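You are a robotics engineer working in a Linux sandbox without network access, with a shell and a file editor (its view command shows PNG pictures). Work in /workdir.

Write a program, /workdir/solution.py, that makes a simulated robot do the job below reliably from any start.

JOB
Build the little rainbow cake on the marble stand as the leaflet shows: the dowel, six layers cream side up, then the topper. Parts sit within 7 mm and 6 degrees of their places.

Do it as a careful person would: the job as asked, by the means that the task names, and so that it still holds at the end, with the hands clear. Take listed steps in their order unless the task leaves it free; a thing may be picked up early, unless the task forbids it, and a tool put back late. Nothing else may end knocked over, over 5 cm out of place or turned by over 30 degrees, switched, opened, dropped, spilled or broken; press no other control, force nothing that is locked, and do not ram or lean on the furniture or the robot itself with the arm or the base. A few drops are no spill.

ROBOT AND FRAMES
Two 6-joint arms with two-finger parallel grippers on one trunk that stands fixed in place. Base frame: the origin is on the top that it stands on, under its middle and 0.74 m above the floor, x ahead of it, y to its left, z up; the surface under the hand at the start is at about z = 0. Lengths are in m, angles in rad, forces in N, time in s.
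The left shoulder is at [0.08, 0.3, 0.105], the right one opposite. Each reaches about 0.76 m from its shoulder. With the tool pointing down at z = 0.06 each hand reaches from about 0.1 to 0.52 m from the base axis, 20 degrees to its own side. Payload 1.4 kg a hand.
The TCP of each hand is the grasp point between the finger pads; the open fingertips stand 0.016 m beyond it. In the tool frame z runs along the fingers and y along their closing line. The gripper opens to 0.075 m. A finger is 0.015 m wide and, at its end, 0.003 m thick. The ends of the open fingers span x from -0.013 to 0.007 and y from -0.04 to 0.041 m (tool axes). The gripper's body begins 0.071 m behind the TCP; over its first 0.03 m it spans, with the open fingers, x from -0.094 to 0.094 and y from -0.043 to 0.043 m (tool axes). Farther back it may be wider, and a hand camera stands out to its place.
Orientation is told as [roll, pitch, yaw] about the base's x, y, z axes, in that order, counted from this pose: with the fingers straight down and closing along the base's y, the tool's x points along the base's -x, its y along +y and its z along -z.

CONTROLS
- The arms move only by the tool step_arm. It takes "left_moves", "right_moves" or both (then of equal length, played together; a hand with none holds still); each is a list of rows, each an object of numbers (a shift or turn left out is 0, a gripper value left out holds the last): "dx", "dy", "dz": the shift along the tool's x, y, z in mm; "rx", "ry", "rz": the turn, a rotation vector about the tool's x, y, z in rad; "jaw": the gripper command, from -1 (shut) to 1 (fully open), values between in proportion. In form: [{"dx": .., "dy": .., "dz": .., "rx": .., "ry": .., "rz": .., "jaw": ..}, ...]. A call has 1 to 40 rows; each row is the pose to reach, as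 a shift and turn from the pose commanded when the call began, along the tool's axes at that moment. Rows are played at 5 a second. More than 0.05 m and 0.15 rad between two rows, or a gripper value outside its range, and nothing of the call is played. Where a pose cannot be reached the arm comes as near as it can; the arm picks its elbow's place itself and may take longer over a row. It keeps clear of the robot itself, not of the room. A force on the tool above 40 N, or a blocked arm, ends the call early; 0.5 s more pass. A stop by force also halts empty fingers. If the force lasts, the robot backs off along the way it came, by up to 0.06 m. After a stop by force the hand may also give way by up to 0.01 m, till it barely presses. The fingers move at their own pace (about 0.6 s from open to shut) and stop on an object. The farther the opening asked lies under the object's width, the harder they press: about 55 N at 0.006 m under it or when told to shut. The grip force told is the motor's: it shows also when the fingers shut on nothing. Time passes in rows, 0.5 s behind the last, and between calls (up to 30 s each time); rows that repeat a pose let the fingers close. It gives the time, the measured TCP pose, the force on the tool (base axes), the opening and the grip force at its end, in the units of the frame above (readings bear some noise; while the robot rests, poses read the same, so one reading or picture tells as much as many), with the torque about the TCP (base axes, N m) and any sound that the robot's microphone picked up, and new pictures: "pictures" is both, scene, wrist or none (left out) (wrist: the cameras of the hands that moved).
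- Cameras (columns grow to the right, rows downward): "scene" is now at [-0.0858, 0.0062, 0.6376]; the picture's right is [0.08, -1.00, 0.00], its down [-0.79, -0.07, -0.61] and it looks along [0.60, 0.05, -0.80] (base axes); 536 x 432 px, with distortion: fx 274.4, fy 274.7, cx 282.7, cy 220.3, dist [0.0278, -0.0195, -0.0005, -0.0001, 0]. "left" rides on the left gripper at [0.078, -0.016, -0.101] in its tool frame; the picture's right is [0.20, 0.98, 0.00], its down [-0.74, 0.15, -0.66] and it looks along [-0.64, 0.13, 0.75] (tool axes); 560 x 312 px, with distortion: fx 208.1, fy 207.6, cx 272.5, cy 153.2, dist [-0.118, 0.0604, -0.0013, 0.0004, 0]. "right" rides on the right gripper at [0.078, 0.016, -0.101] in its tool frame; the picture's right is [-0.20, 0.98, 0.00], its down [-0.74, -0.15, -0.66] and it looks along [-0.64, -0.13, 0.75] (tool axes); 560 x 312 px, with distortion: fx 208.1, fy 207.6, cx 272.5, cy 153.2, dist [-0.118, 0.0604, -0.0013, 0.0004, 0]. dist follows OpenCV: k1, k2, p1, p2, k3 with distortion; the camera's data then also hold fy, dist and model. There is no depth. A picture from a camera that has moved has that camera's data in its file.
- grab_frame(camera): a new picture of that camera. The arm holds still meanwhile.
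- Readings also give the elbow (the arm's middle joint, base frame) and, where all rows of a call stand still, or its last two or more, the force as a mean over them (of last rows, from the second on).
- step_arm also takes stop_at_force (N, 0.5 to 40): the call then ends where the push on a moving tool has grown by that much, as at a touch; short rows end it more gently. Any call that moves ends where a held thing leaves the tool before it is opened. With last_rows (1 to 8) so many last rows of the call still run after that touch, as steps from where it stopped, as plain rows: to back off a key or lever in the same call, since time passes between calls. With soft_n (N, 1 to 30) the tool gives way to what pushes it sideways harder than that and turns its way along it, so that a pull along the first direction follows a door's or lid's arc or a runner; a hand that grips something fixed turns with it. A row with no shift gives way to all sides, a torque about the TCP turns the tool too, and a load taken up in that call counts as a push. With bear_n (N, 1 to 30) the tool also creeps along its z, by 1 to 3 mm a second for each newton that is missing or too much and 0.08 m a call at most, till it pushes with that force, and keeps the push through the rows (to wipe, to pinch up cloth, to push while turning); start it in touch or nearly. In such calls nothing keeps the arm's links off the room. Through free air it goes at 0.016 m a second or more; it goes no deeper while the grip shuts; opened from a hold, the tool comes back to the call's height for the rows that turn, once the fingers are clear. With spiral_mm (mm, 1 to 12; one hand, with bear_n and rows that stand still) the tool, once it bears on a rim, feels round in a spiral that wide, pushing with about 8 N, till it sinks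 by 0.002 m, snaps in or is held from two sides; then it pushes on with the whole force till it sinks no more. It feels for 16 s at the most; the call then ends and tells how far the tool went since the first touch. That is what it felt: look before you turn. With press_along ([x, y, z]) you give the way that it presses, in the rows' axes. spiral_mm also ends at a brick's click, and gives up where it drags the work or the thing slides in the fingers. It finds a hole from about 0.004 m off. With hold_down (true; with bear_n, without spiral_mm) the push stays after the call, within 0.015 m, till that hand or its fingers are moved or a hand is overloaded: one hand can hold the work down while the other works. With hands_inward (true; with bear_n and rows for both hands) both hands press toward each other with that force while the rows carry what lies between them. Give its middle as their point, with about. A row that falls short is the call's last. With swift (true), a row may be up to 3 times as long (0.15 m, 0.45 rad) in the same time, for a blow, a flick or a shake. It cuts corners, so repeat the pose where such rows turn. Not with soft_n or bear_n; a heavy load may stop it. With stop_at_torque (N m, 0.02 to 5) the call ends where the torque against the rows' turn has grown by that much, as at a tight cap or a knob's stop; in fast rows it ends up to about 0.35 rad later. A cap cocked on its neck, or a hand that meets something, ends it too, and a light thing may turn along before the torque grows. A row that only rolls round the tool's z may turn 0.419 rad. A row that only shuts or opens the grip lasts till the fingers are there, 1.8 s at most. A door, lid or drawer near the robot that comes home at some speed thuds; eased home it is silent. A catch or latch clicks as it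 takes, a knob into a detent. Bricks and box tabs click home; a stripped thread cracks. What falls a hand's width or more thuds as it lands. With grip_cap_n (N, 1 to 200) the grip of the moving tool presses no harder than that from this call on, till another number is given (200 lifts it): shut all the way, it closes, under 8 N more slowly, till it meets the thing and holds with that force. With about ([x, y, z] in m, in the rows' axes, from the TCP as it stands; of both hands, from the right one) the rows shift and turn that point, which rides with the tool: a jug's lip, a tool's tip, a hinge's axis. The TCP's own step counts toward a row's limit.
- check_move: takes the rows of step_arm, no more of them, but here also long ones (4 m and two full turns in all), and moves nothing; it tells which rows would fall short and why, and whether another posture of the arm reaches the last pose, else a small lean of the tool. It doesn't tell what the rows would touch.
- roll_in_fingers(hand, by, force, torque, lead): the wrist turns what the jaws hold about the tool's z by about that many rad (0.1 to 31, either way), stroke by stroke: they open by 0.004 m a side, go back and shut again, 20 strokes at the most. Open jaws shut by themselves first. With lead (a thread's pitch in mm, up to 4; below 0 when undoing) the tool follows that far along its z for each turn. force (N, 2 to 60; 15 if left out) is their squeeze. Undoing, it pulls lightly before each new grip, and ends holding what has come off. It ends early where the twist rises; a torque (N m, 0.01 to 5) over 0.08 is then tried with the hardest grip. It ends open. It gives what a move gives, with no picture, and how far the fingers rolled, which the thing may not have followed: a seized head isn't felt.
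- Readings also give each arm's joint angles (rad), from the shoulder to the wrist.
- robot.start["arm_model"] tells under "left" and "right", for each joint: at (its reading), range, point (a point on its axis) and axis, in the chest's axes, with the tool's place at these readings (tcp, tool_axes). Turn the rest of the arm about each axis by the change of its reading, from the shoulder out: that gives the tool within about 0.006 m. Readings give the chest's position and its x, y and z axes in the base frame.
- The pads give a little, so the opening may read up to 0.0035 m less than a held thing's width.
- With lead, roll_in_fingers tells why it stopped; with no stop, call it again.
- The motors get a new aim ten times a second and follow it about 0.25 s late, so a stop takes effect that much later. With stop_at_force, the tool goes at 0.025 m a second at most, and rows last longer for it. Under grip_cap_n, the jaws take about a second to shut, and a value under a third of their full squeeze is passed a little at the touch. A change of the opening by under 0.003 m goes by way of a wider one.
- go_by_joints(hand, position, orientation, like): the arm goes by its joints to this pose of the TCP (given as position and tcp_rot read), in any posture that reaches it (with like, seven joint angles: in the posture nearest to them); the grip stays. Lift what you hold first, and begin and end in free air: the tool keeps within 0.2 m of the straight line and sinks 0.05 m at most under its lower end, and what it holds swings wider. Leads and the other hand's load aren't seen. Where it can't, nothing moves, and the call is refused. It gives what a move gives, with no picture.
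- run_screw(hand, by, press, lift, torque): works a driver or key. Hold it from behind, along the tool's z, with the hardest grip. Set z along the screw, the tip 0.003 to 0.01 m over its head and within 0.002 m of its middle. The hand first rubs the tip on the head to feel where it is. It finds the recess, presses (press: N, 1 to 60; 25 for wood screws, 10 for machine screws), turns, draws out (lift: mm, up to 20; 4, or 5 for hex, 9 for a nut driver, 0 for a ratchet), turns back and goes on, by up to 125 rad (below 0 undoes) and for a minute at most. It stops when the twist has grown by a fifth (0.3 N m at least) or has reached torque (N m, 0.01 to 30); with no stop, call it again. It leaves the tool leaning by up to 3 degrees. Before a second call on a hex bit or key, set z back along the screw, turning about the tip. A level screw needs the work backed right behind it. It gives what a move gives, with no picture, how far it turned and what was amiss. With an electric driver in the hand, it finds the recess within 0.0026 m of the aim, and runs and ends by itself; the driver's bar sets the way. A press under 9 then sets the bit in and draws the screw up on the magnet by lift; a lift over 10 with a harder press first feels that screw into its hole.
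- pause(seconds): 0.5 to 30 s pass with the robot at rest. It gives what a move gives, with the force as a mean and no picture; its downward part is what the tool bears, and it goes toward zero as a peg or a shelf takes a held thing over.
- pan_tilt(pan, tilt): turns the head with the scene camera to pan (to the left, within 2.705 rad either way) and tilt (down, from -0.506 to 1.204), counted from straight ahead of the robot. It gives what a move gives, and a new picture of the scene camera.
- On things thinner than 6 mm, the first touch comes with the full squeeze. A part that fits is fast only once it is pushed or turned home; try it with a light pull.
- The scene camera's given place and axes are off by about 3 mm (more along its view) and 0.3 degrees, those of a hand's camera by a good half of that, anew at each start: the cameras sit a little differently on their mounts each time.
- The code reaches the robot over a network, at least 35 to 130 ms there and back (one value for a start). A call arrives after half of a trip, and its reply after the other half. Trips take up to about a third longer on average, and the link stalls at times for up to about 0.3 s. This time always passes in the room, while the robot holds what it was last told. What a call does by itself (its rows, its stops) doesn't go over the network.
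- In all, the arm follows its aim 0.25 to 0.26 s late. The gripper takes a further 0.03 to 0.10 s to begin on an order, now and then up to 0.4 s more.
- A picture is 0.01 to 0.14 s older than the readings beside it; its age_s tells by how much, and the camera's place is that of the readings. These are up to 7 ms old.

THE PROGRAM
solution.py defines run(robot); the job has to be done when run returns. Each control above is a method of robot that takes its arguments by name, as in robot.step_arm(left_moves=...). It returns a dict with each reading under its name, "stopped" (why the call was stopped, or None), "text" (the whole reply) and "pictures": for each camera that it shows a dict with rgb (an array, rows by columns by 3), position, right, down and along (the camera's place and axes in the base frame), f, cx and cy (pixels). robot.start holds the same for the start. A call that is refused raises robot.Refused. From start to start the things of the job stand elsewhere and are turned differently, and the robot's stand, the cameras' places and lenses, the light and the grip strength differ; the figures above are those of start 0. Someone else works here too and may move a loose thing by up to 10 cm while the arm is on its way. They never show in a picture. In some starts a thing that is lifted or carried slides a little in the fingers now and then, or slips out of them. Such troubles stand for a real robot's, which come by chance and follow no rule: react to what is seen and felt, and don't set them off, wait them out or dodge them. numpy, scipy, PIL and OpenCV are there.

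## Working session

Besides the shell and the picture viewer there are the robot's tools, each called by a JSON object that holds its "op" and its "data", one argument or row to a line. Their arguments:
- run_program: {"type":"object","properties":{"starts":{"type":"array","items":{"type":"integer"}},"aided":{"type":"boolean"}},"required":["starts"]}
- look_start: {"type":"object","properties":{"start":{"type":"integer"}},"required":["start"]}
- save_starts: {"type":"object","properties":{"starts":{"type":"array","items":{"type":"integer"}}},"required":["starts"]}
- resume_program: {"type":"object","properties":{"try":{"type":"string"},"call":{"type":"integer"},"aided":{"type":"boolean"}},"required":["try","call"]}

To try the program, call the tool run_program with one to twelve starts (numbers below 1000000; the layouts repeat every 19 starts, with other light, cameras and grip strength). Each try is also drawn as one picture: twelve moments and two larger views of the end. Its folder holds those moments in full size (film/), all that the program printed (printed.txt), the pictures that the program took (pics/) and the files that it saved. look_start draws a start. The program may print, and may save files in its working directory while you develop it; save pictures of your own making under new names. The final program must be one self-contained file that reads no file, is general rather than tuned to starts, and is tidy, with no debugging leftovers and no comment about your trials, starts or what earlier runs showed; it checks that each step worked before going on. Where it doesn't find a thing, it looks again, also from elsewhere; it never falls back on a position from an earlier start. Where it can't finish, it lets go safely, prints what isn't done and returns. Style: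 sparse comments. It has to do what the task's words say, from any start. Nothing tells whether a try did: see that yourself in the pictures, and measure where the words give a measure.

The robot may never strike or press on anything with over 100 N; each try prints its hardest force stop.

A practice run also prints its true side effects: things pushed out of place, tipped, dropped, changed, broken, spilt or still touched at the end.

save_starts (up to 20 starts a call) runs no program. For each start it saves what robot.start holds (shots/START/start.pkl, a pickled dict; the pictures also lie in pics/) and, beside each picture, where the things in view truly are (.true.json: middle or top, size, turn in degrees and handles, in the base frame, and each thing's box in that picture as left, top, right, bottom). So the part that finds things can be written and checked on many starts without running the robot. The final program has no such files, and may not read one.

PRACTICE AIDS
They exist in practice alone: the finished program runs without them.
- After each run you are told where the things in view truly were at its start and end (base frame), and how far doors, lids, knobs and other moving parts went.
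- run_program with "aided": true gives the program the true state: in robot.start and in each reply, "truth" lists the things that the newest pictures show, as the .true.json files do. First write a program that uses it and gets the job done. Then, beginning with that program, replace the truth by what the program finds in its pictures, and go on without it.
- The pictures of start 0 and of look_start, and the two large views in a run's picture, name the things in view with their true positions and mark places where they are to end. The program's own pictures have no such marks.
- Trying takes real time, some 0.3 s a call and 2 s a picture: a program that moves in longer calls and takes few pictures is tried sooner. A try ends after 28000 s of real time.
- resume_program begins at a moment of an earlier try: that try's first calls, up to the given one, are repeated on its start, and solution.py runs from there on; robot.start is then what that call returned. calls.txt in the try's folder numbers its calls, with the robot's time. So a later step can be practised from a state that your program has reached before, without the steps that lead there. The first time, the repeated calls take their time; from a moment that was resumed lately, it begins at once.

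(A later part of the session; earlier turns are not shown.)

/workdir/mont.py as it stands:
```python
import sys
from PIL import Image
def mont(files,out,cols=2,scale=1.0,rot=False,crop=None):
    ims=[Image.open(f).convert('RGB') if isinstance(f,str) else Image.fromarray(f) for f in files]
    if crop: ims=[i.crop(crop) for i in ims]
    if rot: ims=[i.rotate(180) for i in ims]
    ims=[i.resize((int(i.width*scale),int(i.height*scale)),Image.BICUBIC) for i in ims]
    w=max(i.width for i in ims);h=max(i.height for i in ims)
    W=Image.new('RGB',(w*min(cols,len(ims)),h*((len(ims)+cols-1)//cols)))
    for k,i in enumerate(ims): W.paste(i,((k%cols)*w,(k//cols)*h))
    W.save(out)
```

```bash
cd /workdir && cat src/parts.py src/plan.py src/rec.py src/exp_drop.py
```

```text
HEADINGS, LEANS = circle(24), np.radians(np.arange(-177, 180, 6))
FALLEN = np.vstack([tipped(0, [0, np.pi], 0), tipped(*grid(circle(12), np.radians([35, 90, 145]), [0]))])


def grasp_poses(heading, lean, level, pad):
    R = tool_axes(heading, lean)
    return pose(R, along(UP, level) - times(R, along(UP, pad)))


class Part:
    """A part of the cake. Its origin is the end that goes first onto or into its place, and its z points up there.

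    depth is how far it slides from the mouth of its place to its seat. grasps are tool poses in its own frame,
    each with the width that the fingers have to clear and the grip that they then shut on.
    """
    lift, back_off, plumb, slope, facing, rolling = 0.03, 0.055, 0.08, 0.36, 0.0, 0.0

    def __init__(self, name, number):
        self.name, self.number, self.T = name, number, None
        self.missed, self.empty = [], []

    def lies(self):
        return abs(self.T[2, 2]) < 0.5

    def solid(self):
        return Cylinder(self.T, self.radius, self.height)

    def backed(self, tools, share=1.0):
        return tools @ pose(p=-share * self.back_off * UP)

    def reach_down(self, grasps):
        """How much of the depth the hand can follow."""
        return np.full(grasps.shape[:-2], self.depth)

    def seat_miss(self, view, mouth):
        """How far from its seat the picture shows the part; None if it isn't there."""
        top = mouth + (self.number == 0) * POLE * UP
        found = find_mouth(view, self.number + 1, top, 0.012)
        return found and found.p - top


class Layer(Part):
    shape, radius, height, middle = LAYER, LAYER_R, LAYER_H, LAYER_H / 2 * UP
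    resting, rolling = np.vstack([tipped(0, np.pi / 2, circle(12)), FALLEN[:2]]), 4.0
    heading, lean = grid(HEADINGS, LEANS)
    level = 0.0075 + 0.0035 * np.sign(np.cos(lean))
    grasps = grasp_poses(heading, lean, level, 0.0097)
    widths = grips = np.full(len(lean), 2 * LAYER_R)
    costs = 3 * np.minimum((lean - 0.66) ** 2, 1)

    def __init__(self, name, number):
        super().__init__(name, number)
        self.depth = POLE - (number - 1) * LAYER_H
        self.watched = np.vstack([ring(LAYER_R, 0.045, 6), ring(LAYER_R, -self.depth - 0.005, 6)])

    def reach_down(self, grasps):
        rise = np.maximum(-grasps[..., 2, 2], 0.1)
        return np.minimum(self.depth, (inv(grasps)[..., 2, 3] - PALM - 0.006) / rise)

    def search(self, view, room, hidden):
        plan = Plan(view, BOARD + LAYER_H, hidden)
        spots = plan.peaks(blur(sponge_hues(self.name)(plan.rgb)[1] * plan.seen, 6), 0.08)
        found = find_layers(view, room).get(self.name) or best_of(self.spot(view, pose(p=p - self.middle)) for p, _ in spots[:3])
        return found and room.rested(view, LAYER, found)

    def spot(self, view, T):
        turns = np.vstack([FALLEN, [T[:3, :3]]])
        guesses = guess_poses(view, LAYER, sponge_hues(self.name), apply(T, self.middle), turns, 0.03, False)
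        log('   guesses', [(round(g.match), mm(g.axis)) for g in guesses[:3]])
        return best_of([fit_layer(view, guess.T, (0.01, 0.1)) for guess in guesses[:3] if guess.match > 90], 0.7)

    def track(self, view, T, reach):
        return track_layer(view, self.name, T, reach, (0.004, 0.1), 0.45)


class Dowel(Part):
    shape, radius, height, middle = DOWEL, 0.009, DOWEL_L, DOWEL_L / 2 * UP
    resting = tipped(0, np.pi / 2, circle(12))
    lift, back_off, depth = 0.045, 0.065, SOCKET
    watched = np.vstack([ring(0.025, 0, 6), 0.075 * UP])
    # The fingertips reach past its axis by bite; only the lesser one is to be had while it lies.
    heading, lean, level, bite = grid(HEADINGS, LEANS[np.abs(np.sin(LEANS)) > 0.3], (0.045, 0.055, 0.07, 0.095), (0.004, 0.01))
    grasps = grasp_poses(heading, lean, level, TIP_PAD[2] - (bite - TIP_PAD[0] * np.abs(np.cos(lean))) / np.abs(np.sin(lean)))
    grips = np.full(len(lean), 2 * DOWEL_R)
    widths = grips * (bite > DOWEL_R)
    shows_foot = (lean > 0) & ((level + 0.02) * np.sin(lean) < 0.066)
    costs = np.where(shows_foot, 2 * (lean - 0.62) ** 2 + 30 * np.abs(level - 0.07) + (bite < DOWEL_R), np.inf)

    def search(self, view, room, hidden):
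        found = find_standing_dowel(view, hidden)
        if found:
            room.things["rest"] = Box(find_rest(view, np.r_[found.p[:2], REST_TOP]), REST_HALF)
            return found
        found = self.T is not None and find_lying_dowel(view, hidden)
        return found and room.rested(view, DOWEL, found)

    def spot(self, view, T):
        if self.lies():
            found = trace_dowel(view, T, 0, 0.025, 0.25)
            return Fit(laid_level(view, found.T, T[2, 3]), found.match) if found.match > 0.25 else None
        found = trace_dowel(view, T, REST_TOP - T[2, 3], 0.025, 0.06)
        return Fit(slide_to_foot(view, found.T, REST_TOP), found.match) if found.match > 0.4 else None

    def track(self, view, T, reach):
        return trace_dowel(view, T, 0, reach, 0.15)


class Topper(Part):
    shape, radius, height, middle = TOPPER, CLOUD_R, TOPPER_H, 0.03 * UP
    resting = np.vstack([tipped(0, *grid([ON_PIN, ON_PIN + 0.28], circle(12))), tipped(0, ON_ARCH, [np.pi / 2, -np.pi / 2])])
    back_off, depth, plumb, slope, facing = 0.072, PIN_L, 0.2, 0.3, 0.6
    watched = np.vstack([ring(LAYER_R, -LAYER_H, 6), ring(CLOUD_R, 0.075, 6)])
    by_arch = grid([0, np.pi], LEANS[(LEANS > -0.8) & (LEANS < 1.6)], [0.055], [ARCH_T], [2 * CLOUD_R, ARCH_T])
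    by_cloud = grid(HEADINGS, LEANS, [0.0275], [2 * CLOUD_R], [2 * CLOUD_R])
    heading, lean, level, grips, widths = np.hstack([by_arch, by_cloud])
    grasps = grasp_poses(heading, lean, level, 0.008)
    # With too little lean the cloud hides the pin from the hand's camera.
    spare = lean - np.where(grips > ARCH_T, 0.75, 0.87)
    costs = np.minimum(np.where(spare < 0, 10, 1) * spare ** 2, 3) + 0.3 * (grips > ARCH_T) + 0.5 * (widths == ARCH_T)

    def reach_down(self, grasps):
        tips = apply(grasps, np.array([TIP_BACK, TIP_PAD, (-0.015, 0, 0.004)]))
        return np.minimum(self.depth, tips[..., 2].min(-1))

    def search(self, view, room, hidden):
        return find_topper(view, room, hidden)

    def spot(self, view, T):
        guesses = guess_topper(view, apply(T, TOPPER.middle), 0.03, False, np.vstack([RESTING, [T[:3, :3]]]))
        log('   guesses', [(round(g.match), mm(g.axis)) for g in guesses[:3]])
        tilt = 0.1 if guesses[0].axis[2] > 0 else 0.005
        return best_of([fit(view, TOPPER, guess.T, (2, 1), (0.01, [tilt, tilt, 0.1])) for guess in guesses[:3] if guess.match > 90], 0.5)

    def track(self, view, T, reach):
        return track_topper(view, T, reach)

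    def seat_miss(self, view, mouth):
        seat = mouth - PIN_L * UP
        guess = guess_topper(view, seat + TOPPER.middle, 0.012, False, turn(UP, circle(12, np.pi)))[0]
        found = fit(view, TOPPER, guess.T, (1,), (0.005, 0.05))
        log('   topper', round(guess.match), round(found.match, 2), mm(found.axis))
        if guess.match > 90 and abs(found.axis @ across(seat - view.T[:3, 3])) < 0.12:
            return apply(found.T, self.middle) - seat - self.middle


HOVER, NEAR = 0.038, 0.009
EASY, HARD, HOPELESS, REGRASP = 3.5, 8.0, 50.0, 2.0
ASIDE = np.linspace(-2.4, 2.4, 25)[:, None]
# The room that each point of the hand and the links needs at a grasp: none at the fingertips.
MARGINS = np.r_[np.clip(0.2 * (norm(HAND - 0.016 * UP) - 0.008), 0, 0.012), np.full(60, 0.012)]


def gape(width):
    return np.minimum(width + 0.028, WIDE)


class Option:
    def __init__(self, cost=np.inf, arm=None, index=None, T=None):
        self.cost, self.arm, self.index, self.T = cost, arm, index, T

    def __lt__(self, other):
        return self.cost < other.cost


class Planner:
    """Chooses grasps and poses for one part by how strained and how cramped they are."""

    def __init__(self, room, part, mouth):
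        self.room, self.part, self.mouth = room, part, mouth
        _, some, family = np.unique(np.c_[part.lean, part.level, part.costs], True, True, axis=0)
        self.onward = {}
        for arm in room.rig.arms:
            costs = self.seat_costs(arm, part.grasps[some], part.widths[some])[:, family.ravel()]
            self.onward[arm] = part.costs + (costs + part.facing * np.cos(self.yaws(arm, part.grasps)) ** 2).min(0)

    def clear_costs(self, arm, q, widths, skip=()):
        """q holds some stations for each grasp."""
        body = arm.body(q, gape(widths))[..., :len(MARGINS), :]
        edge = np.where(body[..., 2] < BOARD, self.room.off_board(body), np.inf)
        gaps = np.minimum(self.room.distance(arm, body, (self.part.name, *skip)), edge)
        fits = ((gaps > 0.6 * MARGINS) & (self.room.height(body) > MARGINS)).all((0, -1))
        return np.where(fits, ((0.014 + MARGINS - gaps).max((0, -1), initial=0) / 0.007) ** 2, np.inf)

    def yaws(self, arm, grasps):
        return arm.chain.bearing(self.mouth) + ASIDE - angle_about(UP, LEFT, grasps[:, :3, 1])

    def seat_costs(self, arm, grasps, widths):
        tools, down = pose(turn(UP, self.yaws(arm, grasps)), self.mouth) @ grasps, self.part.reach_down(grasps)
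        seated = shifted(tools, along(-UP, down))
        q = arm.solve(np.array([shifted(tools, HOVER * UP), seated, self.part.backed(seated)]))
        costs = arm.strain(q).max(0) + 0.6 * ASIDE ** 2 + (self.part.depth - down) / 0.015
        i = np.nonzero(np.isfinite(costs))
        costs[i] += 0.2 * self.clear_costs(arm, q[:, i[0], i[1]], widths[i[1]], ("dowel", "cake"))
        return costs

    def seat(self, arm, grasps, widths):
        """The best tool pose for one grasp with the part at the mouth of its place."""
        yaws = self.yaws(arm, grasps)
        costs = self.seat_costs(arm, grasps, widths) + self.part.facing * np.cos(yaws) ** 2
        return Option(costs.min(), arm, 0, pose(turn(UP, yaws.flat[costs.argmin()]), self.mouth) @ grasps[0])

    def stations(self, arm, tools):
        return arm.solve(np.array([tools, self.part.backed(tools, 0.4), self.part.backed(tools), shifted(tools, self.part.lift * UP)]))

    def reach_costs(self, arm, tools):
        costs = np.full(tools.shape[:-2], np.inf)
        i = apply(tools, HAND_CORNERS)[..., 2].min(-1) > 0.012
        i[i] = arm.leeway(arm.chain.ik(tools[i])).min(-1) > -0.05
        costs[i] = arm.strain(self.stations(arm, tools[i])).max(0)
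        return costs

    def best_grasp(self, arm, T, grasps, widths, further):
        best, tools = Option(), T @ grasps
        costs, some = further.copy(), np.isfinite(further)
        costs[some] += self.reach_costs(arm, tools[some])
        for i in np.array_split(np.argsort(costs), 1 + len(costs) // 50):
            i = i[costs[i] < best.cost]
            if len(i):
                total = costs[i] + self.clear_costs(arm, self.stations(arm, tools[i]), widths[i])
                best = min(best, Option(total.min(), arm, i[total.argmin()], T))
        return best

    def free_places(self, arm):
        places = grid(np.arange(0.14, 0.5, 0.02), np.arange(-0.42, 0.43, 0.02), [BOARD]).T
        edge = self.room.off_board(places)
        places[edge > 0, 2] = 0
        room = np.minimum(self.room.distance(arm, places + 0.01 * UP, [self.part.name]), 1.6 * np.abs(edge))
        reach = norm((places - arm.chain.foot)[:, :2])
        return places[[np.argmax(np.minimum(room, 0.11) - 0.5 * np.abs(reach - wanted)) for wanted in (0.22, 0.33)]]

    def rests(self, arm, turns):
        """Poses in which the part touches the table at a free place."""
        part, turns = self.part, (turn(UP, circle(12))[:, None] @ turns).reshape(-1, 3, 3)
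        origins = -np.c_[times(turns, part.middle)[:, :2], (part.shape.hull @ turns[:, 2].T).min(0)]
        return pose(turns, self.free_places(arm)[:, None] + origins).reshape(-1, 4, 4)

    def set_aside(self, arm, hold):
        """The lowest pose that the held part can be let go in."""
        poses = self.rests(arm, tipped(0, *grid(np.linspace(0, np.pi, 13), circle(12))))
        return poses[np.argmin(self.reach_costs(arm, poses @ inv(hold)) + 200 * apply(poses, self.part.middle)[:, 2])]

    def layover(self, arm, grasps, widths, so_far, twice=True):
        """The best of these grasps for laying the part down so that it can be taken up in a better one, and that pose."""
        part, poses = self.part, self.rests(arm, self.part.resting)
        so_far = so_far + REGRASP + part.rolling * (np.abs(poses[:, 2:3, 2]) < 0.5)
        bounds = (so_far + self.reach_costs(arm, poses[:, None] @ grasps)).min(1)
        useful, i = np.flatnonzero(self.onward[arm] < EASY)[::2], np.isfinite(bounds)
        again = self.onward[arm][useful] + self.reach_costs(arm, poses[i, None] @ part.grasps[useful])
        bounds[i] += again.min(1, initial=EASY)
        best, order, tilts = Option(), np.argsort(bounds), poses[:, 2, 2].round(1)
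        likely = [k for n, k in enumerate(order) if n < 10 or (tilts[order[:n]] == tilts[k]).sum() < 6]
        for further in range(1 + twice):
            for k in likely if best.cost > HARD else ():
                if bounds[k] < best.cost:
                    option = self.best_grasp(arm, poses[k], grasps, widths, so_far[k])
                    if option < best:
                        option.cost += min(self.best_way(poses[k], further).cost, HOPELESS)
                    best = min(best, option)
        return best

    def best_way(self, T, layovers, bias=lambda arm: 0):
        part, tools = self.part, T @ self.part.grasps
        best = min(self.best_grasp(arm, T, part.grasps, part.widths, onward + bias(arm)) for arm, onward in self.onward.items())
        for arm in self.onward if layovers and best.cost > EASY else ():
            costs = self.reach_costs(arm, tools) + bias(arm)
            i = np.flatnonzero(costs + REGRASP < best.cost)
            costs = costs[i] + self.clear_costs(arm, self.stations(arm, tools[i]), part.widths[i])
            i, costs = i[costs + REGRASP < best.cost], costs[costs + REGRASP < best.cost]
            if len(i):
                some = slice(None, None, 1 + len(i) // 120)
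                option = self.layover(arm, part.grasps[i[some]], part.widths[i[some]], costs[some], layovers > 1)
                if option < best:
                    best = Option(option.cost, arm, i[some][option.index], option.T)
        return best

    def choose(self, present=None, reluctance=0.0):
        """The arm and the grasp to take the part with; an arm that is present would rather not turn its hand."""
        part = self.part
        gap = self.room.height(apply(part.T, part.shape.hull)).min()
        T = shifted(part.T, -gap * (gap < 0.012) * UP)

        def within(angle, tool):
            return np.einsum("nij,ij->n", (T @ part.grasps)[:, :3, :3], tool[:3, :3]) > 1 + 2 * np.cos(angle)

        def bias(arm):
            crossing = max(-np.sign(arm.chain.foot[1]) * T[1, 3], 0)
            return 4 * crossing + sum(within(0.45, tool) for tool in part.missed) - (arm is present) * reluctance * within(0.245, arm.tool())

        return self.best_way(T, 2, bias)


import pickle, traceback, time as _time
np.set_printoptions(precision=4, suppress=True, linewidth=200)
def mm(x): return (np.asarray(x, float) * 1000).round(1).tolist()
_LOG = open('log.txt', 'w')
_REC = None
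def log(*a):
    print('[%d %.0fs]' % (_REC.n, _REC.t), *a, file=_LOG, flush=True)
class Recorder:
    def __init__(s, robot):
        global _REC
        s.robot, s.start, s.Refused, s.n, s.t = robot, robot.start, robot.Refused, 0, robot.start['t']
        s.f = open('rec.pkl', 'wb'); s.truth = {}; s.dump('start', {}, robot.start); _REC = s
    def dump(s, name, k, r):
        r = dict(r)
        for t in r.get('truth') or []: s.truth[t['name']] = t
        if r.get('pictures'):
            r['pictures'] = {c: {**p, 'rgb': cv2.imencode('.png', np.asarray(p['rgb']))[1]} for c, p in r['pictures'].items()}
        pickle.dump((name, k, r), s.f); s.f.flush()
    def __getattr__(s, name):
        def call(**k):
            s.n += 1
            try: r = getattr(s.robot, name)(**k)
            except s.Refused as e:
                s.dump(name, k, {'refused': str(e)}); log('REFUSED', name, e); raise
            s.t = r.get('t', s.t); s.dump(name, k, r)
            odd = [l for l in r['text'].split('\n') if not l.startswith(('t:', 'left_', 'right_', 'chest', 'head', 'truth', 'pictures')) and 'joints allow' not in l and l != 'taken' and not l.startswith('stops so far')]
            if odd or r.get('stopped'): log('NOTE', name, r.get('stopped'), str(odd)[:400])
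            return r
        return call
_run = run
def run(robot):
    t0 = _time.time()
    try:
        if robot.start['t'] > 1: resumed(Recorder(robot)).build()
        else: _run(Recorder(robot))
    except Exception: log(traceback.format_exc()); print(traceback.format_exc()[-600:])
    log('real', round(_time.time() - t0), 'cpu', round(_time.process_time()))
def truth(part):
    t = _REC.truth.get({'dowel': 'cake dowel', 'topper': 'rainbow topper'}.get(part.name, part.name + ' sponge layer'))
    return ('TRUE', [round(x * 1000) for x in t['centre']], t.get('tilt'), t.get('yaw')) if t else ''

import sys, types, glob
def _register():
    m = sys.modules['sol'] = types.ModuleType('sol')
    for k, v in list(globals().items()):
        if isinstance(v, type) and v.__module__ in (Recorder.__module__, 'sol') and v is not Recorder: v.__module__ = 'sol'; setattr(m, k, v)
def checkpoint(b):
    _register(); robot = b.rig.robot; b.rig.robot = b.views = None
    pickle.dump((b, _REC.truth), open('state_%.1f.pkl' % _REC.t, 'wb')); b.rig.robot = robot
    log('CHECKPOINT')
def resumed(robot):
    _register()
    f = min(glob.glob('/workdir/runs/*/state_*.pkl'), key=lambda f: abs(float(f.split('state_')[1][:-4]) - robot.start['t']))
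    log('resume', f); b, _REC.truth = pickle.load(open(f, 'rb')); b.rig.robot = robot
    return b

_TROUBLES = [0]; _MAXT = 5
def trouble_hook(b):
    _TROUBLES[0] += 1; checkpoint(b)
    if _TROUBLES[0] >= _MAXT: raise RuntimeError('too many troubles')

_MAXT = 14
_play, _init, _pick = Rig.play, Baker.__init__, Baker.pick
_S = {}
def _new_init(self, robot):
    _init(self, robot)
    rng = np.random.default_rng(int(abs(robot.start['left_position'][2] * 1e4 + robot.start['right_position'][2] * 1e7)))
    which = [0] * (rng.random() < 0.5) + list(rng.choice(np.arange(1, 7), 3, False)) + [7] * (rng.random() < 0.8)
    _S.update(b=self, count=0, drops={int(k): (1 + (rng.random() < 0.8), rng.random()) for k in which})
    log('DROPS', _S['drops'])
def _new_pick(self, part, planner):
    _S['count'] = 0
    _pick(self, part, planner)
def _new_play(self, paths, opening=None):
    b = _S['b']
    if b.hold is not None and b.busy in paths and b.placed in _S['drops'] and opening is None:
        _S['count'] += 1
        when, share = _S['drops'][b.placed]
        if _S['count'] == when:
            del _S['drops'][b.placed]
            arm, path = b.busy, paths[b.busy]
            k = len(path) - 1 if when == 1 else 1 + int(share * (len(path) - 1))
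            _play(self, {arm: path[:k]})
            log('DROP', b.placed, mm((arm.tool() @ b.hold)[:3, 3]))
            _play(self, {arm: np.take(path, range(k, k + 3), 0, mode='clip')}, min(b.width + 0.03, WIDE))
            _play(self, {arm: np.array([arm.aim] * 4)})
            _play(self, {arm: np.array([arm.aim] * 2)}, 0)
            raise Trouble('test drop')
    _play(self, paths, opening)
Rig.play, Baker.__init__, Baker.pick = _new_play, _new_init, _new_pick
```

```bash
cd /workdir && cat src/find.py src/topper.py
```

```text
ORDER = ["purple", "blue", "green", "yellow", "orange", "red"]
# Logarithms of a sponge's colour over that of its cream, less their mean.
TINTS = {"purple": (0.03, -0.36, 0.33), "blue": (-0.40, -0.08, 0.48), "green": (-0.18, 0.39, -0.21),
         "yellow": (0.38, 0.27, -0.65), "orange": (0.58, 0.05, -0.63), "red": (0.63, -0.27, -0.36),
         "pink": (0.14, -0.16, 0.02), "brown": (0.24, 0.0, -0.24)}
CREAM_CAST = np.array([1.07, 1.01, 0.92])

BOARD = 0.008
BOARD_HALF, REST_HALF = np.array([0.37, 0.16, BOARD / 2]), np.array([0.06, 0.025, 0.019])
LAYER_R, LAYER_H, SPONGE_H, HOLE_R, BEADS, BEAD_RING = 0.028, 0.016, 0.0125, 0.006, 15, 0.0225
STAND_R, STAND_TOP, SOCKET = 0.075, 0.042, 0.0235
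DOWEL_R, DOWEL_L, BORE_R = 0.005, 0.119, 0.0027
POLE = DOWEL_L - SOCKET
REST_TOP, REST_DOWEL_TOP = 0.038, 0.133
LEAFLET_W, LEAFLET_H, LEAFLET_SLOPE = 0.42, 0.265, 0.5

SPONGE = Lathe([(HOLE_R, 0), (LAYER_R, 0), (LAYER_R, SPONGE_H), (HOLE_R, SPONGE_H), (HOLE_R, 0), (0, 0)],
               [0, 0, 0, 2, 3])
CREAM_BAND = Lathe([(0.027, SPONGE_H), (0.026, 0.0147), (BEAD_RING, 0.0157), (0.019, 0.0147), (0.018, SPONGE_H)],
                   [1] * 4)
CREAM = Balls(ring(BEAD_RING, 0.0128, BEADS), 0.0051, 0.0035, 1)


def pole(height):
    return Lathe([(DOWEL_R, 0), (DOWEL_R, height), (BORE_R, height), (0, height)], [4, 4, 5])


def layer_shape(cream, spike=0.0):
    return Shape([SPONGE, cream] + [pole(spike)] * (spike > 0), [(LAYER_R, 0), (LAYER_R, LAYER_H), (DOWEL_R, spike)],
                 LAYER_H / 2 * UP, ((1, 4), (0, 2), (), ()))


LAYER = layer_shape(CREAM_BAND)


class Plan:
    """A picture laid out flat on a level plane over the table."""
    CELL = 0.0025

    def __init__(self, view, z, hidden=False):
        x, y = np.meshgrid(np.arange(0, 0.74, self.CELL), np.arange(-0.62, 0.66, self.CELL), indexing="ij")
        self.points = np.stack([x, y, np.full_like(x, z)], -1)
        self.rgb = blur(sample(view, self.points), 0.8)
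        self.seen = view.inside(view.project(self.points)) & (sample(view, self.points, (view.robot | hidden) * 1.0) < 0.5)
        if view.screen:
            self.seen &= ~view.screen.hides(view.T[:3, 3], self.points)

    def at(self, image, offsets):
        return np.stack([np.roll(image, -np.round(o[:2] / self.CELL).astype(int), (0, 1)) for o in np.array(offsets)])

    def peaks(self, score, floor):
        i, j = np.nonzero((score == ndimage.maximum_filter(score, 15)) & (score > floor) & self.seen)
        return [(self.points[i[k], j[k]], score[i[k], j[k]]) for k in np.argsort(-score[i, j])]


def layer_spots(view):
    """Pale rings round coloured middles; a tilted layer's ring looks narrower."""
    plan = Plan(view, BOARD + SPONGE_H)
    pale, plain = np.log(plan.rgb.min(-1) + 20), -2 * saturation(plan.rgb)
    inner, *outer = (np.array([plan.at(x, ring(r, 0, 12)) for x in (pale, plain)]) for r in (0.0095, 0.0175, 0.022))
    step = (np.array(outer) - inner).min(1).max(0)
    return [p for p, _ in plan.peaks(blur(np.sort(step, 0)[1:5].mean(0), 1), 0.06)[:16]]


def colour_name(colours):
    """Which layer has these colours of side, cream and top; None if no layer has."""
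    if not {0, 1, 2} <= set(colours) or saturation(colours[1]) > 0.42:
        return None
    shade = np.log(np.maximum(colours[0], 4) / np.maximum(colours[1], 4))
    tint = shade - shade.mean()
    name = max(TINTS, key=lambda n: unit(TINTS[n]) @ tint)
    if name in ("orange", "brown"):
        name = "brown" if shade.max() < -0.65 else "orange"
    if shade.mean() < 0 and unit(TINTS[name]) @ unit(tint) > 0.94 and norm(tint) > 0.55 * norm(TINTS[name]):
        return name


def sponge_hues(name):
    """A function that tells how plain each pixel is and how much it has of this sponge's colour."""
    def hues(rgb):
        shares = np.log((np.abs(rgb) + 3) / CREAM_CAST) @ unit(np.array([TINTS[n] for n in ORDER])).T
        own, most = shares[..., ORDER.index(name)], np.maximum(shares.max(-1), 0.01)
        shade = np.minimum((own / norm(TINTS[name]) - 0.4) / 0.3, (own / most - 0.975) / 0.02)
        return np.clip([plainness(rgb), shade, 0 * shade], 0, 1)

    return hues


def fit_layer(view, T, loose, hidden=False, spike=0.0, rough=True):
    radius = LAYER_R * view.f[0] / norm(T[:3, 3] - view.T[:3, 3]) * rough
    found = fit(view, layer_shape(CREAM_BAND, spike), T, (3, 2) if radius > 30 else (2, 1) if radius > 18 else (1,), loose, hidden)
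    if found.match > 0.4:
        beads = sample(view, apply(found.T, ring(0.0215, 0.015, 120))).min(-1)
        spin = turn(UP, -np.angle(np.fft.rfft(beads)[BEADS]) / BEADS)
        found = fit(view, layer_shape(CREAM, spike), found.T @ pose(spin), (1,), loose, hidden)
    return found


def find_layers(view, room, loose=(0.03, 0.2)):
    """The layers that lie cream side up, by name."""
    layers = {}
    for p in layer_spots(view):
        found = fit_layer(view, pose(p=room.landing(view, p, SPONGE_H) - SPONGE_H * UP), loose)
        shown = found.axis[2] > 0.85 and sample(view, apply(found.T, LAYER.hull), view.robot * 1.0).mean() < 0.6
        name = shown and colour_name(found.colours)
        if name and found.match > 0.75:
            layers[name] = best_of([found, layers.get(name)])
    return layers


def find_stand(view, room):
    """The middle of the stand's top: pale and plain, with a round edge."""
    plan = Plan(view, STAND_TOP)
    grey = np.log(plan.rgb.mean(-1) + 10)
    warm = np.log((plan.rgb[..., 0] + 10) / (plan.rgb[..., 2] + 10))
    pale = (saturation(plan.rgb) < 0.25) & (plan.rgb.min(-1) > 90)
    inner, outer = ring(STAND_R - 0.004, 0, 36), ring(STAND_R + 0.004, 0, 36)
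    edge = plan.at(grey, inner) - plan.at(grey, outer) + np.abs(plan.at(warm, inner) - plan.at(warm, outer))
    edge = np.where(plan.at(pale, inner), np.tanh(edge / 0.12), -0.5) * plan.at(plan.seen, outer)
    found = plan.peaks(edge.mean(0) * (room.off_board(plan.points) < 0), 0.62)
    return found and Fit(pose(p=found[0][0]), found[0][1])


def woodiness(rgb):
    red, green, blue = np.moveaxis(np.log(rgb + 10), -1, 0)
    return np.clip((red - blue - 0.22) / 0.15, 0, 1) * (np.abs(green - 0.55 * red - 0.45 * blue) < 0.12)


def rectangle(x, y):
    corners = [(x, y, 0), (-x, y, 0), (-x, -y, 0), (x, -y, 0)]
    return np.vstack([np.linspace(corners[i - 1], corners[i], n)[1:-1] for i, n in enumerate((6, 12, 6, 12))])


def find_rest(view, hole):
    """Pose of the wooden block round the dowel's hole."""
    def contrast(T):
        inner, outer = (sample(view, apply(T, rectangle(*REST_HALF[:2] + grown))) for grown in (-0.005, 0.005))
        own = np.median(inner, 0)
        return np.mean(np.minimum(norm(outer - own), 30) - np.minimum(norm(inner - own), 45))

    return max((pose(turn(UP, a), hole + d) @ pose(p=0.03 * AHEAD) for a in circle(90)
                for d in np.vstack([np.zeros(3), ring(0.005, 0, 4)])), key=contrast) @ pose(p=-REST_HALF[2] * UP)


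def find_standing_dowel(view, hidden):
    """Where a thin pale upright line rises from a wooden block."""
    plan = Plan(view, REST_TOP, hidden)
    pale, free = blur(np.log(np.where(view.robot, 150, view.rgb.min(-1)) + 10), 0.6), 1.0 - hidden
    side = across(plan.points - view.T[:3, 3]) * 0.011
    ridges = []
    for up in along(UP, np.linspace(0.008, REST_DOWEL_TOP - REST_TOP - 0.008, 9)):
        middle, left, right = (sample(view, plan.points + up + k * side, pale) for k in (0, 1, -1))
        ridges.append(np.tanh(4 * np.maximum(middle - np.maximum(left, right), -0.1)) * sample(view, plan.points + up, free))
    block = plan.at(woodiness(plan.rgb), ring(0.018, 0, 12)).mean(0)
    found = plan.peaks(np.mean(ridges, 0) * np.minimum(block / 0.7, 1), 0.55)
    return found and Fit(pose(p=found[0][0] + (REST_DOWEL_TOP - REST_TOP - DOWEL_L) * UP), found[0][1])


def find_lying_dowel(view, hidden):
    """A thin pale line on the table; which end is which is left open."""
    plan, found = Plan(view, BOARD + DOWEL_R, hidden), []
    pale = np.log(plan.rgb.min(-1) + 10)
    likely = plan.seen * plainness(plan.rgb) * (np.abs(plan.points - 0.31 * AHEAD) < [0.25, 0.55, 1]).all(-1)
    for R in tipped(circle(45, np.pi), np.pi / 2, 0):
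        ridge = np.tanh(8 * np.maximum(pale - plan.at(pale, along(R[:, 1], [-0.009, 0.009])).max(0), -0.04)) * likely
        score = plan.at(ridge, along(R[:, 2], np.linspace(-0.055, 0.055, 23))).mean(0)
        found += [Fit(pose(R, p - DOWEL_L / 2 * R[:, 2]), match) for p, match in plan.peaks(score, 0.3)[:1]]
    return best_of(found)


def find_board(view):
    """Pose of the grey rectangle on the wood."""
    plan, found = Plan(view, BOARD / 2), []
    wood = (woodiness(plan.rgb) - 0.5) * plan.seen
    for R in turn(UP, np.radians(np.arange(78, 103, 1.5))):
        inner, outer = (plan.at(wood, rectangle(*BOARD_HALF[:2] + grown) @ R.T).mean(0) for grown in (-0.006, 0.006))
        found += [Fit(pose(R, p), score) for p, score in plan.peaks(blur(outer - inner, 1), 0.22)[:1]]
    return best_of(found)


def find_leaflet(view):
    """A solid for the leaflet, found by its lower edge: paper behind it, wood before and beside it."""
    plan = Plan(view, 0.002)
    wood = woodiness(plan.rgb)
    half = LEAFLET_W / 2
    edge = [((0, y), (-0.008, 0)) for y in np.linspace(-half, half, 15)]
    lean = LEAFLET_SLOPE * AHEAD + UP
    score = np.mean([np.diff(plan.at(wood, [np.subtract(p, n), np.add(p, n)]), axis=0)[0] for p, n in edge], 0)
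    picture = woodiness(blur(view.rgb, 0.8))
    for height in (0.01, 0.03, 0.05):
        for y in (-half, half):
            out, within = (sample(view, plan.points + height * lean + [0, y * k, 0], picture) for k in (1.04, 0.96))
            score = score + (out - within) / 6
    face = [height * lean + [0, y, 0] for height in (0.06, 0.14, 0.24) for y in np.linspace(-half, half, 5) * 0.9]
    score = score - 2 * np.mean([sample(view, plan.points + p, picture) for p in face], 0)
    score = score - (plan.points[..., 0] < 0.33)
    found = plan.peaks(blur(score.astype(np.float32), 1), 0.5)
    R, middle = turn(LEFT, np.arctan(LEAFLET_SLOPE)), LEAFLET_H / 2 * lean
    return found and Box(pose(R, found[0][0] + middle), [0.004, half, norm(middle)])


def masked(view, points):
    mask = np.zeros((view.h, view.w), np.uint8)
    corners = np.clip(view.project(points), -3000, 3000).round().astype(np.int32)
    return cv2.fillConvexPoly(mask, cv2.convexHull(corners), 1) > 0


STAND_HOLE = Shape([Lathe([(0.0062, 0), (0.0045, 0), (0, 0)], [0, 1])], [(0.0062, 0)])
BORE, BARE_TOP = (Shape([Lathe([(DOWEL_R, z), (DOWEL_R, 0), (BORE_R, 0), (0, 0)], [0, 0, 1])], [(DOWEL_R, z), (DOWEL_R, 0)])
                  for z in (-0.003, -0.02))
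DOWEL = Shape([Lathe([(0, 0), (DOWEL_R, 0), (DOWEL_R, DOWEL_L), (0, DOWEL_L)], [0] * 3)],
              [(DOWEL_R, z) for z in np.linspace(0, DOWEL_L, 5)], DOWEL_L / 2 * UP)
STAND = Shape([Lathe([(STAND_R, -0.009), (STAND_R, 0), (HOLE_R, 0), (0, 0)], [0, 0, 1])], [(STAND_R, -0.009), (STAND_R, 0)])
SPIKED_STAND = Shape([*STAND.parts, pole(POLE)], [(STAND_R, -0.009), (STAND_R, 0), (DOWEL_R, POLE)])


def trace_dowel(view, T, start, reach, tilt, hidden=False):
    """Move the dowel across the line of sight onto a pale, even stripe between two edges."""
    heights, cell = np.arange(start + 0.003, DOWEL_L - 0.002, 0.001), DOWEL_R / 10
    middle = apply(T, heights.mean() * UP)
    side = unit(np.cross(T[:3, 2], middle - view.T[:3, 3]))
    half = int((reach + 0.06 * tilt) / cell) + 16
    points = apply(T, along(UP, heights))[:, None] + along(side, np.arange(-half, half + 1) * cell)
    strip = sample(view, points)
    free = (sample(view, points, (view.robot | hidden) * 1.0) < 0.5) & view.inside(view.project(points))
    edge, rough = (norm(ndimage.gaussian_filter(np.log(strip + 10), (1.5, 1, 0), order)) for order in ((0, 1, 0), (1, 0, 0)))
    edge, rough = (edge / (edge + 0.025) - 0.3) * free, rough / (rough + 0.05)
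    unlike = ndimage.uniform_filter1d((rough + 4 * np.maximum(saturation(strip) - 0.2, 0)) * free, 13, axis=1)
    score = np.roll(edge, 10, 1) + np.roll(edge, -10, 1) - unlike
    offset = slope = 0.0
    for span, step, lean in ((reach, cell, np.arange(-tilt, tilt + 0.005, 0.01)), (cell, cell / 5, np.linspace(-0.008, 0.008, 9))):
        offsets, slopes = grid(offset + np.arange(-span, span + step / 2, step), slope + lean)
        columns = half + (offsets[:, None] + slopes[:, None] * (heights - heights.mean())) / cell
        scores = ndimage.map_coordinates(score, np.broadcast_arrays(np.arange(len(heights)), columns), order=2).sum(1)
        scores /= max(free.mean(1).sum(), 5)
        best = (scores - 0.05 * (offsets / reach) ** 2 - 0.05 * (slopes / tilt) ** 2).argmax()
        offset, slope = offsets[best], slopes[best]
    R = swing(T[:3, 2], T[:3, 2] + slope * side) @ T[:3, :3]
    return Fit(pose(R, middle + offset * side - heights.mean() * R[:, 2]), match=scores[best])


def slide_to_foot(view, T, level):
    """Move a standing dowel along the line of sight till it meets the wood at that level."""
    foot = apply(T, (level - T[2, 3]) * UP)
    near = unit((view.T[:3, 3] - foot) * [1, 1, 0]) * (DOWEL_R + 0.0012)
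    points = foot + near + along(UP, np.arange(-0.025, 0.025, 0.0005))
    shown = ndimage.binary_erosion(view.inside(view.project(points)), iterations=6)
    step = ndimage.gaussian_filter1d(saturation(sample(view, points)), 3, order=1) * shown
    if step.min() > -0.012:
        return T
    return shifted(T, view.at_height(view.project(points[step.argmin()]), level) - near - foot)


def slide_to_end(view, T):
    """Move a hanging dowel along its length to the first edge across it."""
    near = unit((view.T[:3, 3] - T[:3, 3]) * [1, 1, 0]) * 0.8 * DOWEL_R
    shifts = along(T[:3, 2], np.arange(0.018, -0.022, -0.0005))
    points = (T[:3, 3] + near + shifts)[:, None] + along(np.cross(near, UP), np.linspace(-0.55, 0.55, 5))
    edge = norm(ndimage.gaussian_filter1d(np.log(sample(view, points) + 10).mean(1), 2, 0, 1))
    ends = np.flatnonzero((edge == ndimage.maximum_filter1d(edge, 7)) & (edge > max(0.014, 3 * np.percentile(edge, 25))))
    ends = ends[ends <= ends[:1].sum() + 17]
    return shifted(T, shifts[ends[edge[ends] > 0.4 * edge[ends].max()][0]]) if len(ends) else T


def laid_level(view, T, z):
    """Move both ends of the dowel along their lines of sight to that height."""
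    foot, top = view.at_height(view.project(apply(T, along(UP, [0, DOWEL_L]))), z)
    R = tipped(angle_about(UP, AHEAD, top - foot), np.pi / 2, 0)
    return pose(R, (foot + top - DOWEL_L * R[:, 2]) / 2)


def bore_darkness(view, T):
    """How much darker than its rim the middle of the dowel's upper end is."""
    steps = np.linspace(-0.002, 0.002, 9)
    places = grid(steps, steps, DOWEL_L + np.arange(-0.025, 0.025, 0.001)).T
    rim, hole = (np.log(sample(view, apply(T, places[:, None] + ring(r, 0, 12))).mean(-1) + 10) for r in (0.0039, 0.0007))
    return (np.sort(rim)[:, :4].mean(-1) - hole.mean(-1)).max()


def track_layer(view, name, T, reach, loose, roll=0.0, hidden=False, spike=0.0):
    hues = sponge_hues(name)
    guess = guess_near(view, layer_shape(CREAM_BAND, spike), hues, T, reach, roll, hidden)
    for rough in (False, True) * bool(guess.match > 30):
        found = fit_layer(view, guess.T, loose, hidden, spike, rough)
        if found.match > 0.6 and hues(found.colours.get(0, CREAM_CAST))[1]:
            return found
        log('      reject', name, round(guess.match), round(found.match, 2), found.colours.get(0))


def find_socket(view, near, reach, hidden):
    """A dark spot that has the stand's edge round it."""
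    ray, steps = unit(near - view.T[:3, 3]), np.arange(-reach, reach, 0.0005)
    places = near + along(across(ray), steps) + along(np.cross(across(ray), ray), steps)[:, None]
    rim, hole = (np.log(sample(view, places[:, :, None] + ring(k * HOLE_R, 0, 12)) + 10) for k in (1.45, 0.4))
    dark = np.sort(rim.min(-1))[..., :8].mean(-1) - hole.max(-1).mean(-1) - sample(view, places, view.robot * 1.0)
    peaks = (dark == ndimage.maximum_filter(dark, 9)) & (dark > 0.1)
    best = best_of([Fit(pose(p=p), min(depth, 0.5) / 2 + edge.match) for p, depth in zip(places[peaks], dark[peaks])
                    for edge in seek(view, STAND, pose(p=p), 0.002, hidden)], 0.2)
    return best and fit(view, STAND_HOLE, best.T, (1,), ([0.003, 0.003, 1e-4], 1e-3), hidden)


def fit_top(view, shape, top, loose, hidden):
    """Move the dowel's upper end, across the line of sight only, to where the picture shows it."""
    found, eye = fit(view, shape, pose(p=top), (1,), (loose, 1e-3), hidden), view.T[:3, 3]
    return eye + unit(found.p - eye) * norm(top - eye) if found.match > 0.3 else top


def find_bare_top(view, near, reach, hidden):
    guess = best_of(seek(view, SPIKED_STAND, pose(p=near - POLE * UP), reach, hidden), 0.06)
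    if guess:
        top = guess.p + POLE * UP
        if not sample(view, top[None], (view.robot | hidden) * 1.0):
            return Fit(pose(p=fit_top(view, BARE_TOP, top, 0.002, hidden)), guess.match)
        return Fit(pose(p=near if norm(top - near) < 0.006 else top), guess.match)


def find_mouth(view, count, near, reach, hidden=False):
    """What takes the next part once so many are in place: the stand's hole or the dowel's upper end."""
    if count == 0:
        return find_socket(view, near, reach, hidden)
    bare, down = POLE - (count - 1) * LAYER_H, pose(p=-DOWEL_L * UP)
    if count == 1:
        top = find_bare_top(view, near, reach, hidden)
    else:
        spike = bare + LAYER_H
        below = track_layer(view, ORDER[count - 2], pose(p=near - spike * UP), reach, (0.006, 0.006), 0, hidden, spike)
        top = below and Fit(below.T @ pose(p=spike * UP), below.match)
    if top and count > len(ORDER):
        return Fit(pose(p=fit_top(view, BORE, top.p, [0.001, 0.001, 0.0003], hidden)), top.match)
    return top and Fit(trace_dowel(view, top.T @ down, DOWEL_L - bare, 0.003, 0.03, hidden).T @ inv(down), top.match)


PIN_L, CLOUD_Z, CLOUD_R, ARCH_Z, ARCH_R, ARCH_T, TOPPER_H = 0.0225, 0.03, 0.0245, 0.0395, 0.0218, 0.0056, 0.061
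BANDS = np.linspace(0.0043, ARCH_R, 7)
ARCH = Lathe([*((r, -ARCH_T / 2) for r in BANDS), *((r, ARCH_T / 2) for r in BANDS[::-1]), (BANDS[0], -ARCH_T / 2)],
             [3, 4, 5, 6, 7, 8, 8, 8, 7, 6, 5, 4, 3, 3], pose(turn(AHEAD, np.pi / 2), ARCH_Z * UP), -0.012)
CLOUD = Lathe([(0, PIN_L), (0.0235, PIN_L), (CLOUD_R, 0.0265), (0.0234, 0.0303), (0.021, 0.033), (0.0146, 0.0384), (0, 0.0404)],
              [1, 0, 0, 0, 0, 0])
TOPPER = Shape([ARCH, CLOUD, Lathe([(0, 0), (0.0017, 0.003), (0.0017, PIN_L)], [2, 2])],
               [(0.0003, 0), (0.024, PIN_L), (CLOUD_R, 0.03)], 0.036 * UP, ((0, 1), (8,), (3, 4, 5), (6, 7)))
TOPPER.hull = np.vstack([TOPPER.hull] + [apply(ARCH.frame, ring(ARCH_R, side * ARCH_T / 2, 20)[:11]) for side in (1, -1)])
ON_PIN, ON_ARCH = np.radians(44), np.radians(124)


RESTING = np.vstack([tipped(*grid([0], [0], circle(12, np.pi))), tipped(*grid(circle(10), [ON_PIN / 2], circle(6, np.pi))),
                     tipped(*grid(circle(18), [ON_PIN], circle(6, np.pi))), tipped(*grid(circle(24), [ON_ARCH], [np.pi / 2]))])


def rainbow_hues(rgb):
    """How plain, how red and how green or blue each pixel is."""
    red, green, blue = np.moveaxis(np.log(rgb + 10), -1, 0)
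    return np.clip([plainness(rgb), (red - 1.4 * green + 0.4 * blue - 0.2) / 0.35,
                    (np.maximum(green, blue) - red - 0.08) / 0.2], 0, 1)


def guess_topper(view, middle, reach, hidden, turns=RESTING):
    return guess_poses(view, TOPPER, rainbow_hues, middle, turns, reach, hidden)


def find_cloth(view, hidden):
    """A solid round the widest cluster of red stripes."""
    plan = Plan(view, 0.02, hidden)
    red = (rainbow_hues(plan.rgb)[1] > 0.4) & plan.seen
    labels = ndimage.label(ndimage.distance_transform_edt(~red) * plan.CELL < 0.022)[0] * red
    sizes = np.bincount(labels[red], minlength=1)
    if sizes.max() * plan.CELL ** 2 > 0.0015:
        middle, size, angle = cv2.minAreaRect(plan.points[labels == sizes.argmax(), :2].astype(np.float32))
        if max(size) > 0.09:
            return Box(pose(turn(UP, np.radians(angle)), (*middle, 0.03)), np.r_[np.divide(size, 2), 0.03])


def topper_spots(view, hidden):
    """Small things on the table with edges all round, most likely first."""
    free = ~(view.robot | hidden)
    whole, a, b = (blur(x * free, 4) for x in edge_tensor(np.log(blur(view.rgb, 0.7) + 25), 0.08))
    plan = Plan(view, 0.03)
    roundness = sample(view, plan.points, whole - 0.8 * np.hypot(a, b) + blur(rainbow_hues(view.rgb)[1] * free, 4))
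    lone = roundness - plan.at(roundness, ring(0.06, 0, 16)).mean(0)
    return [p for p, _ in plan.peaks(lone * (plan.points[..., 0] > 0.1), 0.03)[:8]]


def find_topper(view, room, hidden):
    spots = sorted(topper_spots(view, hidden), key=lambda p: -guess_topper(view, p, 0.024, hidden, RESTING[::5])[0].match)
    best = best_of([guess_topper(view, p, 0.024, hidden)[0] for p in spots[:4]], 90)
    log('topper guess', best and (mm(best.p), round(best.match)))
    return best and room.rested(view, TOPPER, best)


def follow_pin(view, T):
    """Swing the topper about its cloud onto the brown line that runs out from under it, and end the pin there."""
    middle, side = apply(T, CLOUD_Z * UP), unit(np.cross(T[:3, 2], T[:3, 3] - view.T[:3, 3]))
    swings, lengths = np.arange(-0.3, 0.3, 0.01), np.arange(0.006, CLOUD_Z + 0.005, 0.0005)
    axes = unit(T[:3, 2] + along(side, swings))
    points = middle - axes[:, None] * lengths[:, None]
    brown = blur(np.log(view.rgb + 10) @ np.float32([0, 1, -1.6]), 0.6)
    own, left, right = (sample(view, points + k * 0.0032 * side, brown) for k in (0, 1, -1))
    eye = apply(inv(T), view.T[:3, 3])
    behind = np.isin(TOPPER.cast(eye, apply(inv(T), points).reshape(-1, 3) - eye)[2], (0, 1)).reshape(own.shape)
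    free = ~behind & (sample(view, points, view.robot * 1.0) < 0.5)
    scores = np.cumsum((np.tanh(3 * np.maximum(own - np.maximum(left, right), 0)) - 0.3) * free, 1)
    scores -= 30 * swings[:, None] ** 2 + ((lengths - CLOUD_Z) / 0.004) ** 2
    i, j = np.unravel_index(scores.argmax(), scores.shape)
    log('   pin', round(scores[i, j], 1), round(swings[i], 2), mm(lengths[j] - CLOUD_Z), free[i, :j].sum() / 2)
    return pose(swing(T[:3, 2], axes[i]) @ T[:3, :3], points[i, j]) if scores[i, j] > 4 else None


def track_topper(view, T, reach):
    """One picture doesn't tell how the topper leans toward the camera: that is left as it is."""
    side = unit(np.cross(T[:3, 2], T[:3, 3] - view.T[:3, 3]))
    guess = guess_near(view, TOPPER, rainbow_hues, T, reach, 0.75)
    found = fit(view, TOPPER, guess.T, (1,), (0.003, 0.06), locked=side)
    log('      topper', round(guess.match), mm(guess.axis - T[:3, 2]), round(found.match, 2))
    if found.match < (0.45 if guess.match > 40 else 0.82):
        return None
    pinned, spine = follow_pin(view, found.T), along(UP, [CLOUD_Z, TOPPER_H])
    unmoved = norm(view.project(apply(found.T, spine)) - view.project(apply(T, spine))).max() < 4
    return Fit(pinned if pinned is not None else T if unmoved else found.T, found.match)
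```

```bash
cd /workdir && cp -r src src_bak6 && cat ed.py && cat t76.py && cat dev.py && ls runs | tail -30
```

```text
def _p(f): return f if '.' in f else f'src/{f}.py'
def sub(f,a,b,n=1):
    f=_p(f); s=open(f).read(); assert s.count(a)>=1,(f,a); open(f,'w').write(s.replace(a,b) if n==0 else s.replace(a,b,n))
def cut(f,start,end=None,new=''):
    f=_p(f); s=open(f).read(); i=s.index(start); j=s.index(end,i+1) if end else len(s)
    open(f,'w').write(s[:i]+new+s[j:]); return s[i:j]
from dev import *
ims=[]
for run,ns,c in (('030_start52',(243,245),[.364,.208,.036]),('030_start45',(53,59,69),[.287,.124,.035])):
    b,V=views_of(run,-1); R=load(run)
    for n in ns: ims.append(crop(V[n],np.array(c),0.07,300))
    k=[i for i,r in enumerate(R) if r[0]=='pan_tilt' and i>ns[0]][0]; ims.append(crop(View(R[k][2]['pictures']['scene']),np.array(c),0.07,300))
mont(ims,'v/a.png',4,1)
import os; os.environ["OMP_NUM_THREADS"]=os.environ["OPENBLAS_NUM_THREADS"]="1"; import cv2; cv2.setNumThreads(1)
import pickle,glob,json,sys,time,os
from mont import mont
for f in ['kin','solid','cam']+[x for x in ['render','find','topper','arm','room','parts','plan','job'] if os.path.exists(f'src/{x}.py')]: exec(compile(open(f'src/{f}.py').read(),f'src/{f}.py','exec'))
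np.set_printoptions(precision=4,suppress=True,linewidth=200)
def crop(v,p,r=0.05,size=300,img=None):
    uv=v.project(np.array(p)); k=r*v.f[0]/np.linalg.norm(v.T[:3,3]-p); s=size/(2*k)
    M=np.array([[-s,0,size/2+s*uv[0]],[0,-s,size/2+s*uv[1]]]) if v.w==560 else np.array([[s,0,size/2-s*uv[0]],[0,s,size/2-s*uv[1]]])
    return cv2.warpAffine(np.clip(v.rgb if img is None else img,0,255).astype(np.uint8),M,(size,size),flags=cv2.INTER_CUBIC)
def shot(s):
    d=pickle.load(open(f'shots/{s}/start.pkl','rb')); T={}
    for c in ['scene','left','right']:
        for t in json.load(open(f'shots/{s}/pics/000_{c}.true.json'))['things']: T[t['name']]=t
    return d,T
def mm(x): return (np.asarray(x)*1000).round().astype(int).tolist()
def load(run):
    out=[]
    with open(glob.glob(f'runs/{run}*/rec.pkl')[0] if not os.path.exists(f'runs/{run}') else f'runs/{run}/rec.pkl','rb') as f:
        while True:
            try: n,k,r=pickle.load(f)
            except EOFError: return out
            for p in (r.get('pictures') or {}).values(): p['rgb']=cv2.imdecode(p['rgb'],1)
            out.append((n,k,r))
class Replay:
    """Feeds recorded replies back, in order."""
    class Refused(Exception): pass
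    class End(BaseException): pass
    def __init__(s,run,upto=10**9):
        s.R=load(run); s.start=s.R[0][2]; s.n=0; s.truth={t['name']:t for t in s.start.get('truth') or []}; s.upto=upto; s.t=0
        globals()['_REC']=s
    def __getattr__(s,name):
        def call(**k):
            if s.n+1>=len(s.R) or s.n>=s.upto or s.R[s.n+1][0]!=name: raise s.End(f'{s.n} {name}')
            s.n+=1; r=s.R[s.n][2]; s.t=r.get('t',s.t)
            for t in r.get('truth') or []: s.truth[t['name']]=t
            if 'refused' in r: raise s.Refused(r['refused'])
            return r
        return call
def log(*a): print('[%d]'%_REC.n,*a)
def truth(part):
    t = _REC.truth.get({'dowel': 'cake dowel', 'topper': 'rainbow topper'}.get(part.name, part.name + ' sponge layer'))
    return ('TRUE', [round(x * 1000) for x in t['centre']], t.get('tilt'), t.get('yaw')) if t else ''
def mm(x): return (np.asarray(x, float) * 1000).round(1).tolist()
def outline(v,shape,T,r=0.07,size=380,at=None,col=(255,0,0)):
    p=apply(T,shape.hull).mean(0) if at is None else at
    im=crop(v,p,r,size); uv=v.project(p); s=size/(2*r*v.f[0]/np.linalg.norm(v.T[:3,3]-p))*(-1 if v.w==560 else 1)
    g=np.stack(np.meshgrid(np.arange(size),np.arange(size)),-1); C=inv(T)@v.T
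    d,n,k=shape.cast(C[:3,3],v.rays((g-size/2)/s+uv).reshape(-1,3)@C[:3,:3].T)
    m=(k>=0).reshape(size,size).astype(np.uint8); e=(m-cv2.erode(m,np.ones((3,3))))>0
    e&=((g.sum(-1)//4)%2==0); im[e]=col
    return im
class _REC: n=0; truth={}
COL=np.array([[235,235,235],[190,190,190],[120,80,40],[120,40,160],[30,70,200],[30,150,50],[230,210,20],[240,130,20],[210,30,30]],np.uint8)
def drawing(v,shape,T,r=0.05,size=200):
    p=apply(T,shape.middle)
    im=crop(v,p,r,size); uv=v.project(p); s=size/(2*r*v.f[0]/np.linalg.norm(v.T[:3,3]-p))*(-1 if v.w==560 else 1)
    g=np.stack(np.meshgrid(np.arange(size),np.arange(size)),-1); C=inv(T)@v.T
    d,n,k=shape.cast(C[:3,3],v.rays((g-size/2)/s+uv).reshape(-1,3)@C[:3,:3].T); k=k.reshape(size,size)
    b=im.copy(); b[k>=0]=COL[k[k>=0]]
    return np.hstack([im,b])
def checkpoint(b): pass
def trouble_hook(b): pass
def state(run,k=-1):
    import types
    m=sys.modules['sol']=types.ModuleType('sol'); m.__dict__.update(globals())
    f=sorted(glob.glob(f'runs/{run}*/state_*.pkl') or glob.glob(f'old_states/{run}*/state_*.pkl'),key=lambda f:float(f.split('state_')[1][:-4]))[k]
    return pickle.load(open(f,'rb'))[0]
def views_of(run,k=0,st=None):
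    b=state(st or run,k); R=load(run); out={}
    for n,(name,kw,r) in enumerate(R):
        if 'left_position' in r:
            for a in b.arms: a.aim=None; a.read(r)
        if name=='grab_frame':
            a=b.arms[kw['camera']=='right']; out[n]=a.view(r['pictures'][a.side])
    return b,out
def scenes(runs=None):
    """(label, picture, truth by name) of all overlook pictures in runs."""
    import os
    cache=pickle.load(open('scenes.pkl','rb')) if os.path.exists('scenes.pkl') else {}
    for d in sorted(glob.glob('runs/*/rec.pkl')):
        run=d.split('/')[1]
        if run in cache: continue
        T={}; cache[run]=[]
        try: R=load(run)
        except Exception: continue
        for n,(name,k,r) in enumerate(R):
            for t in r.get('truth') or []: T[t['name']]=t
            if name=='pan_tilt': cache[run].append((f'{run}:{n}',r['pictures']['scene'],dict(T)))
        pickle.dump(cache,open('scenes.pkl','wb'))
    return [x for run,v in cache.items() for x in v if runs is None or any(r in run for r in runs)]
025_start37
026_start33
027_start33
028_start19
028_start21
028_start23
028_start24
028_start25
028_start26
028_start28
028_start30
028_start33
028_start35
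029_start39
029_start41
029_start42
029_start44
029_start46
029_start48
029_start50
029_start53
030_start40
030_start45
030_start47
030_start48
030_start49
030_start51
030_start52
030_start54
031_start51
```

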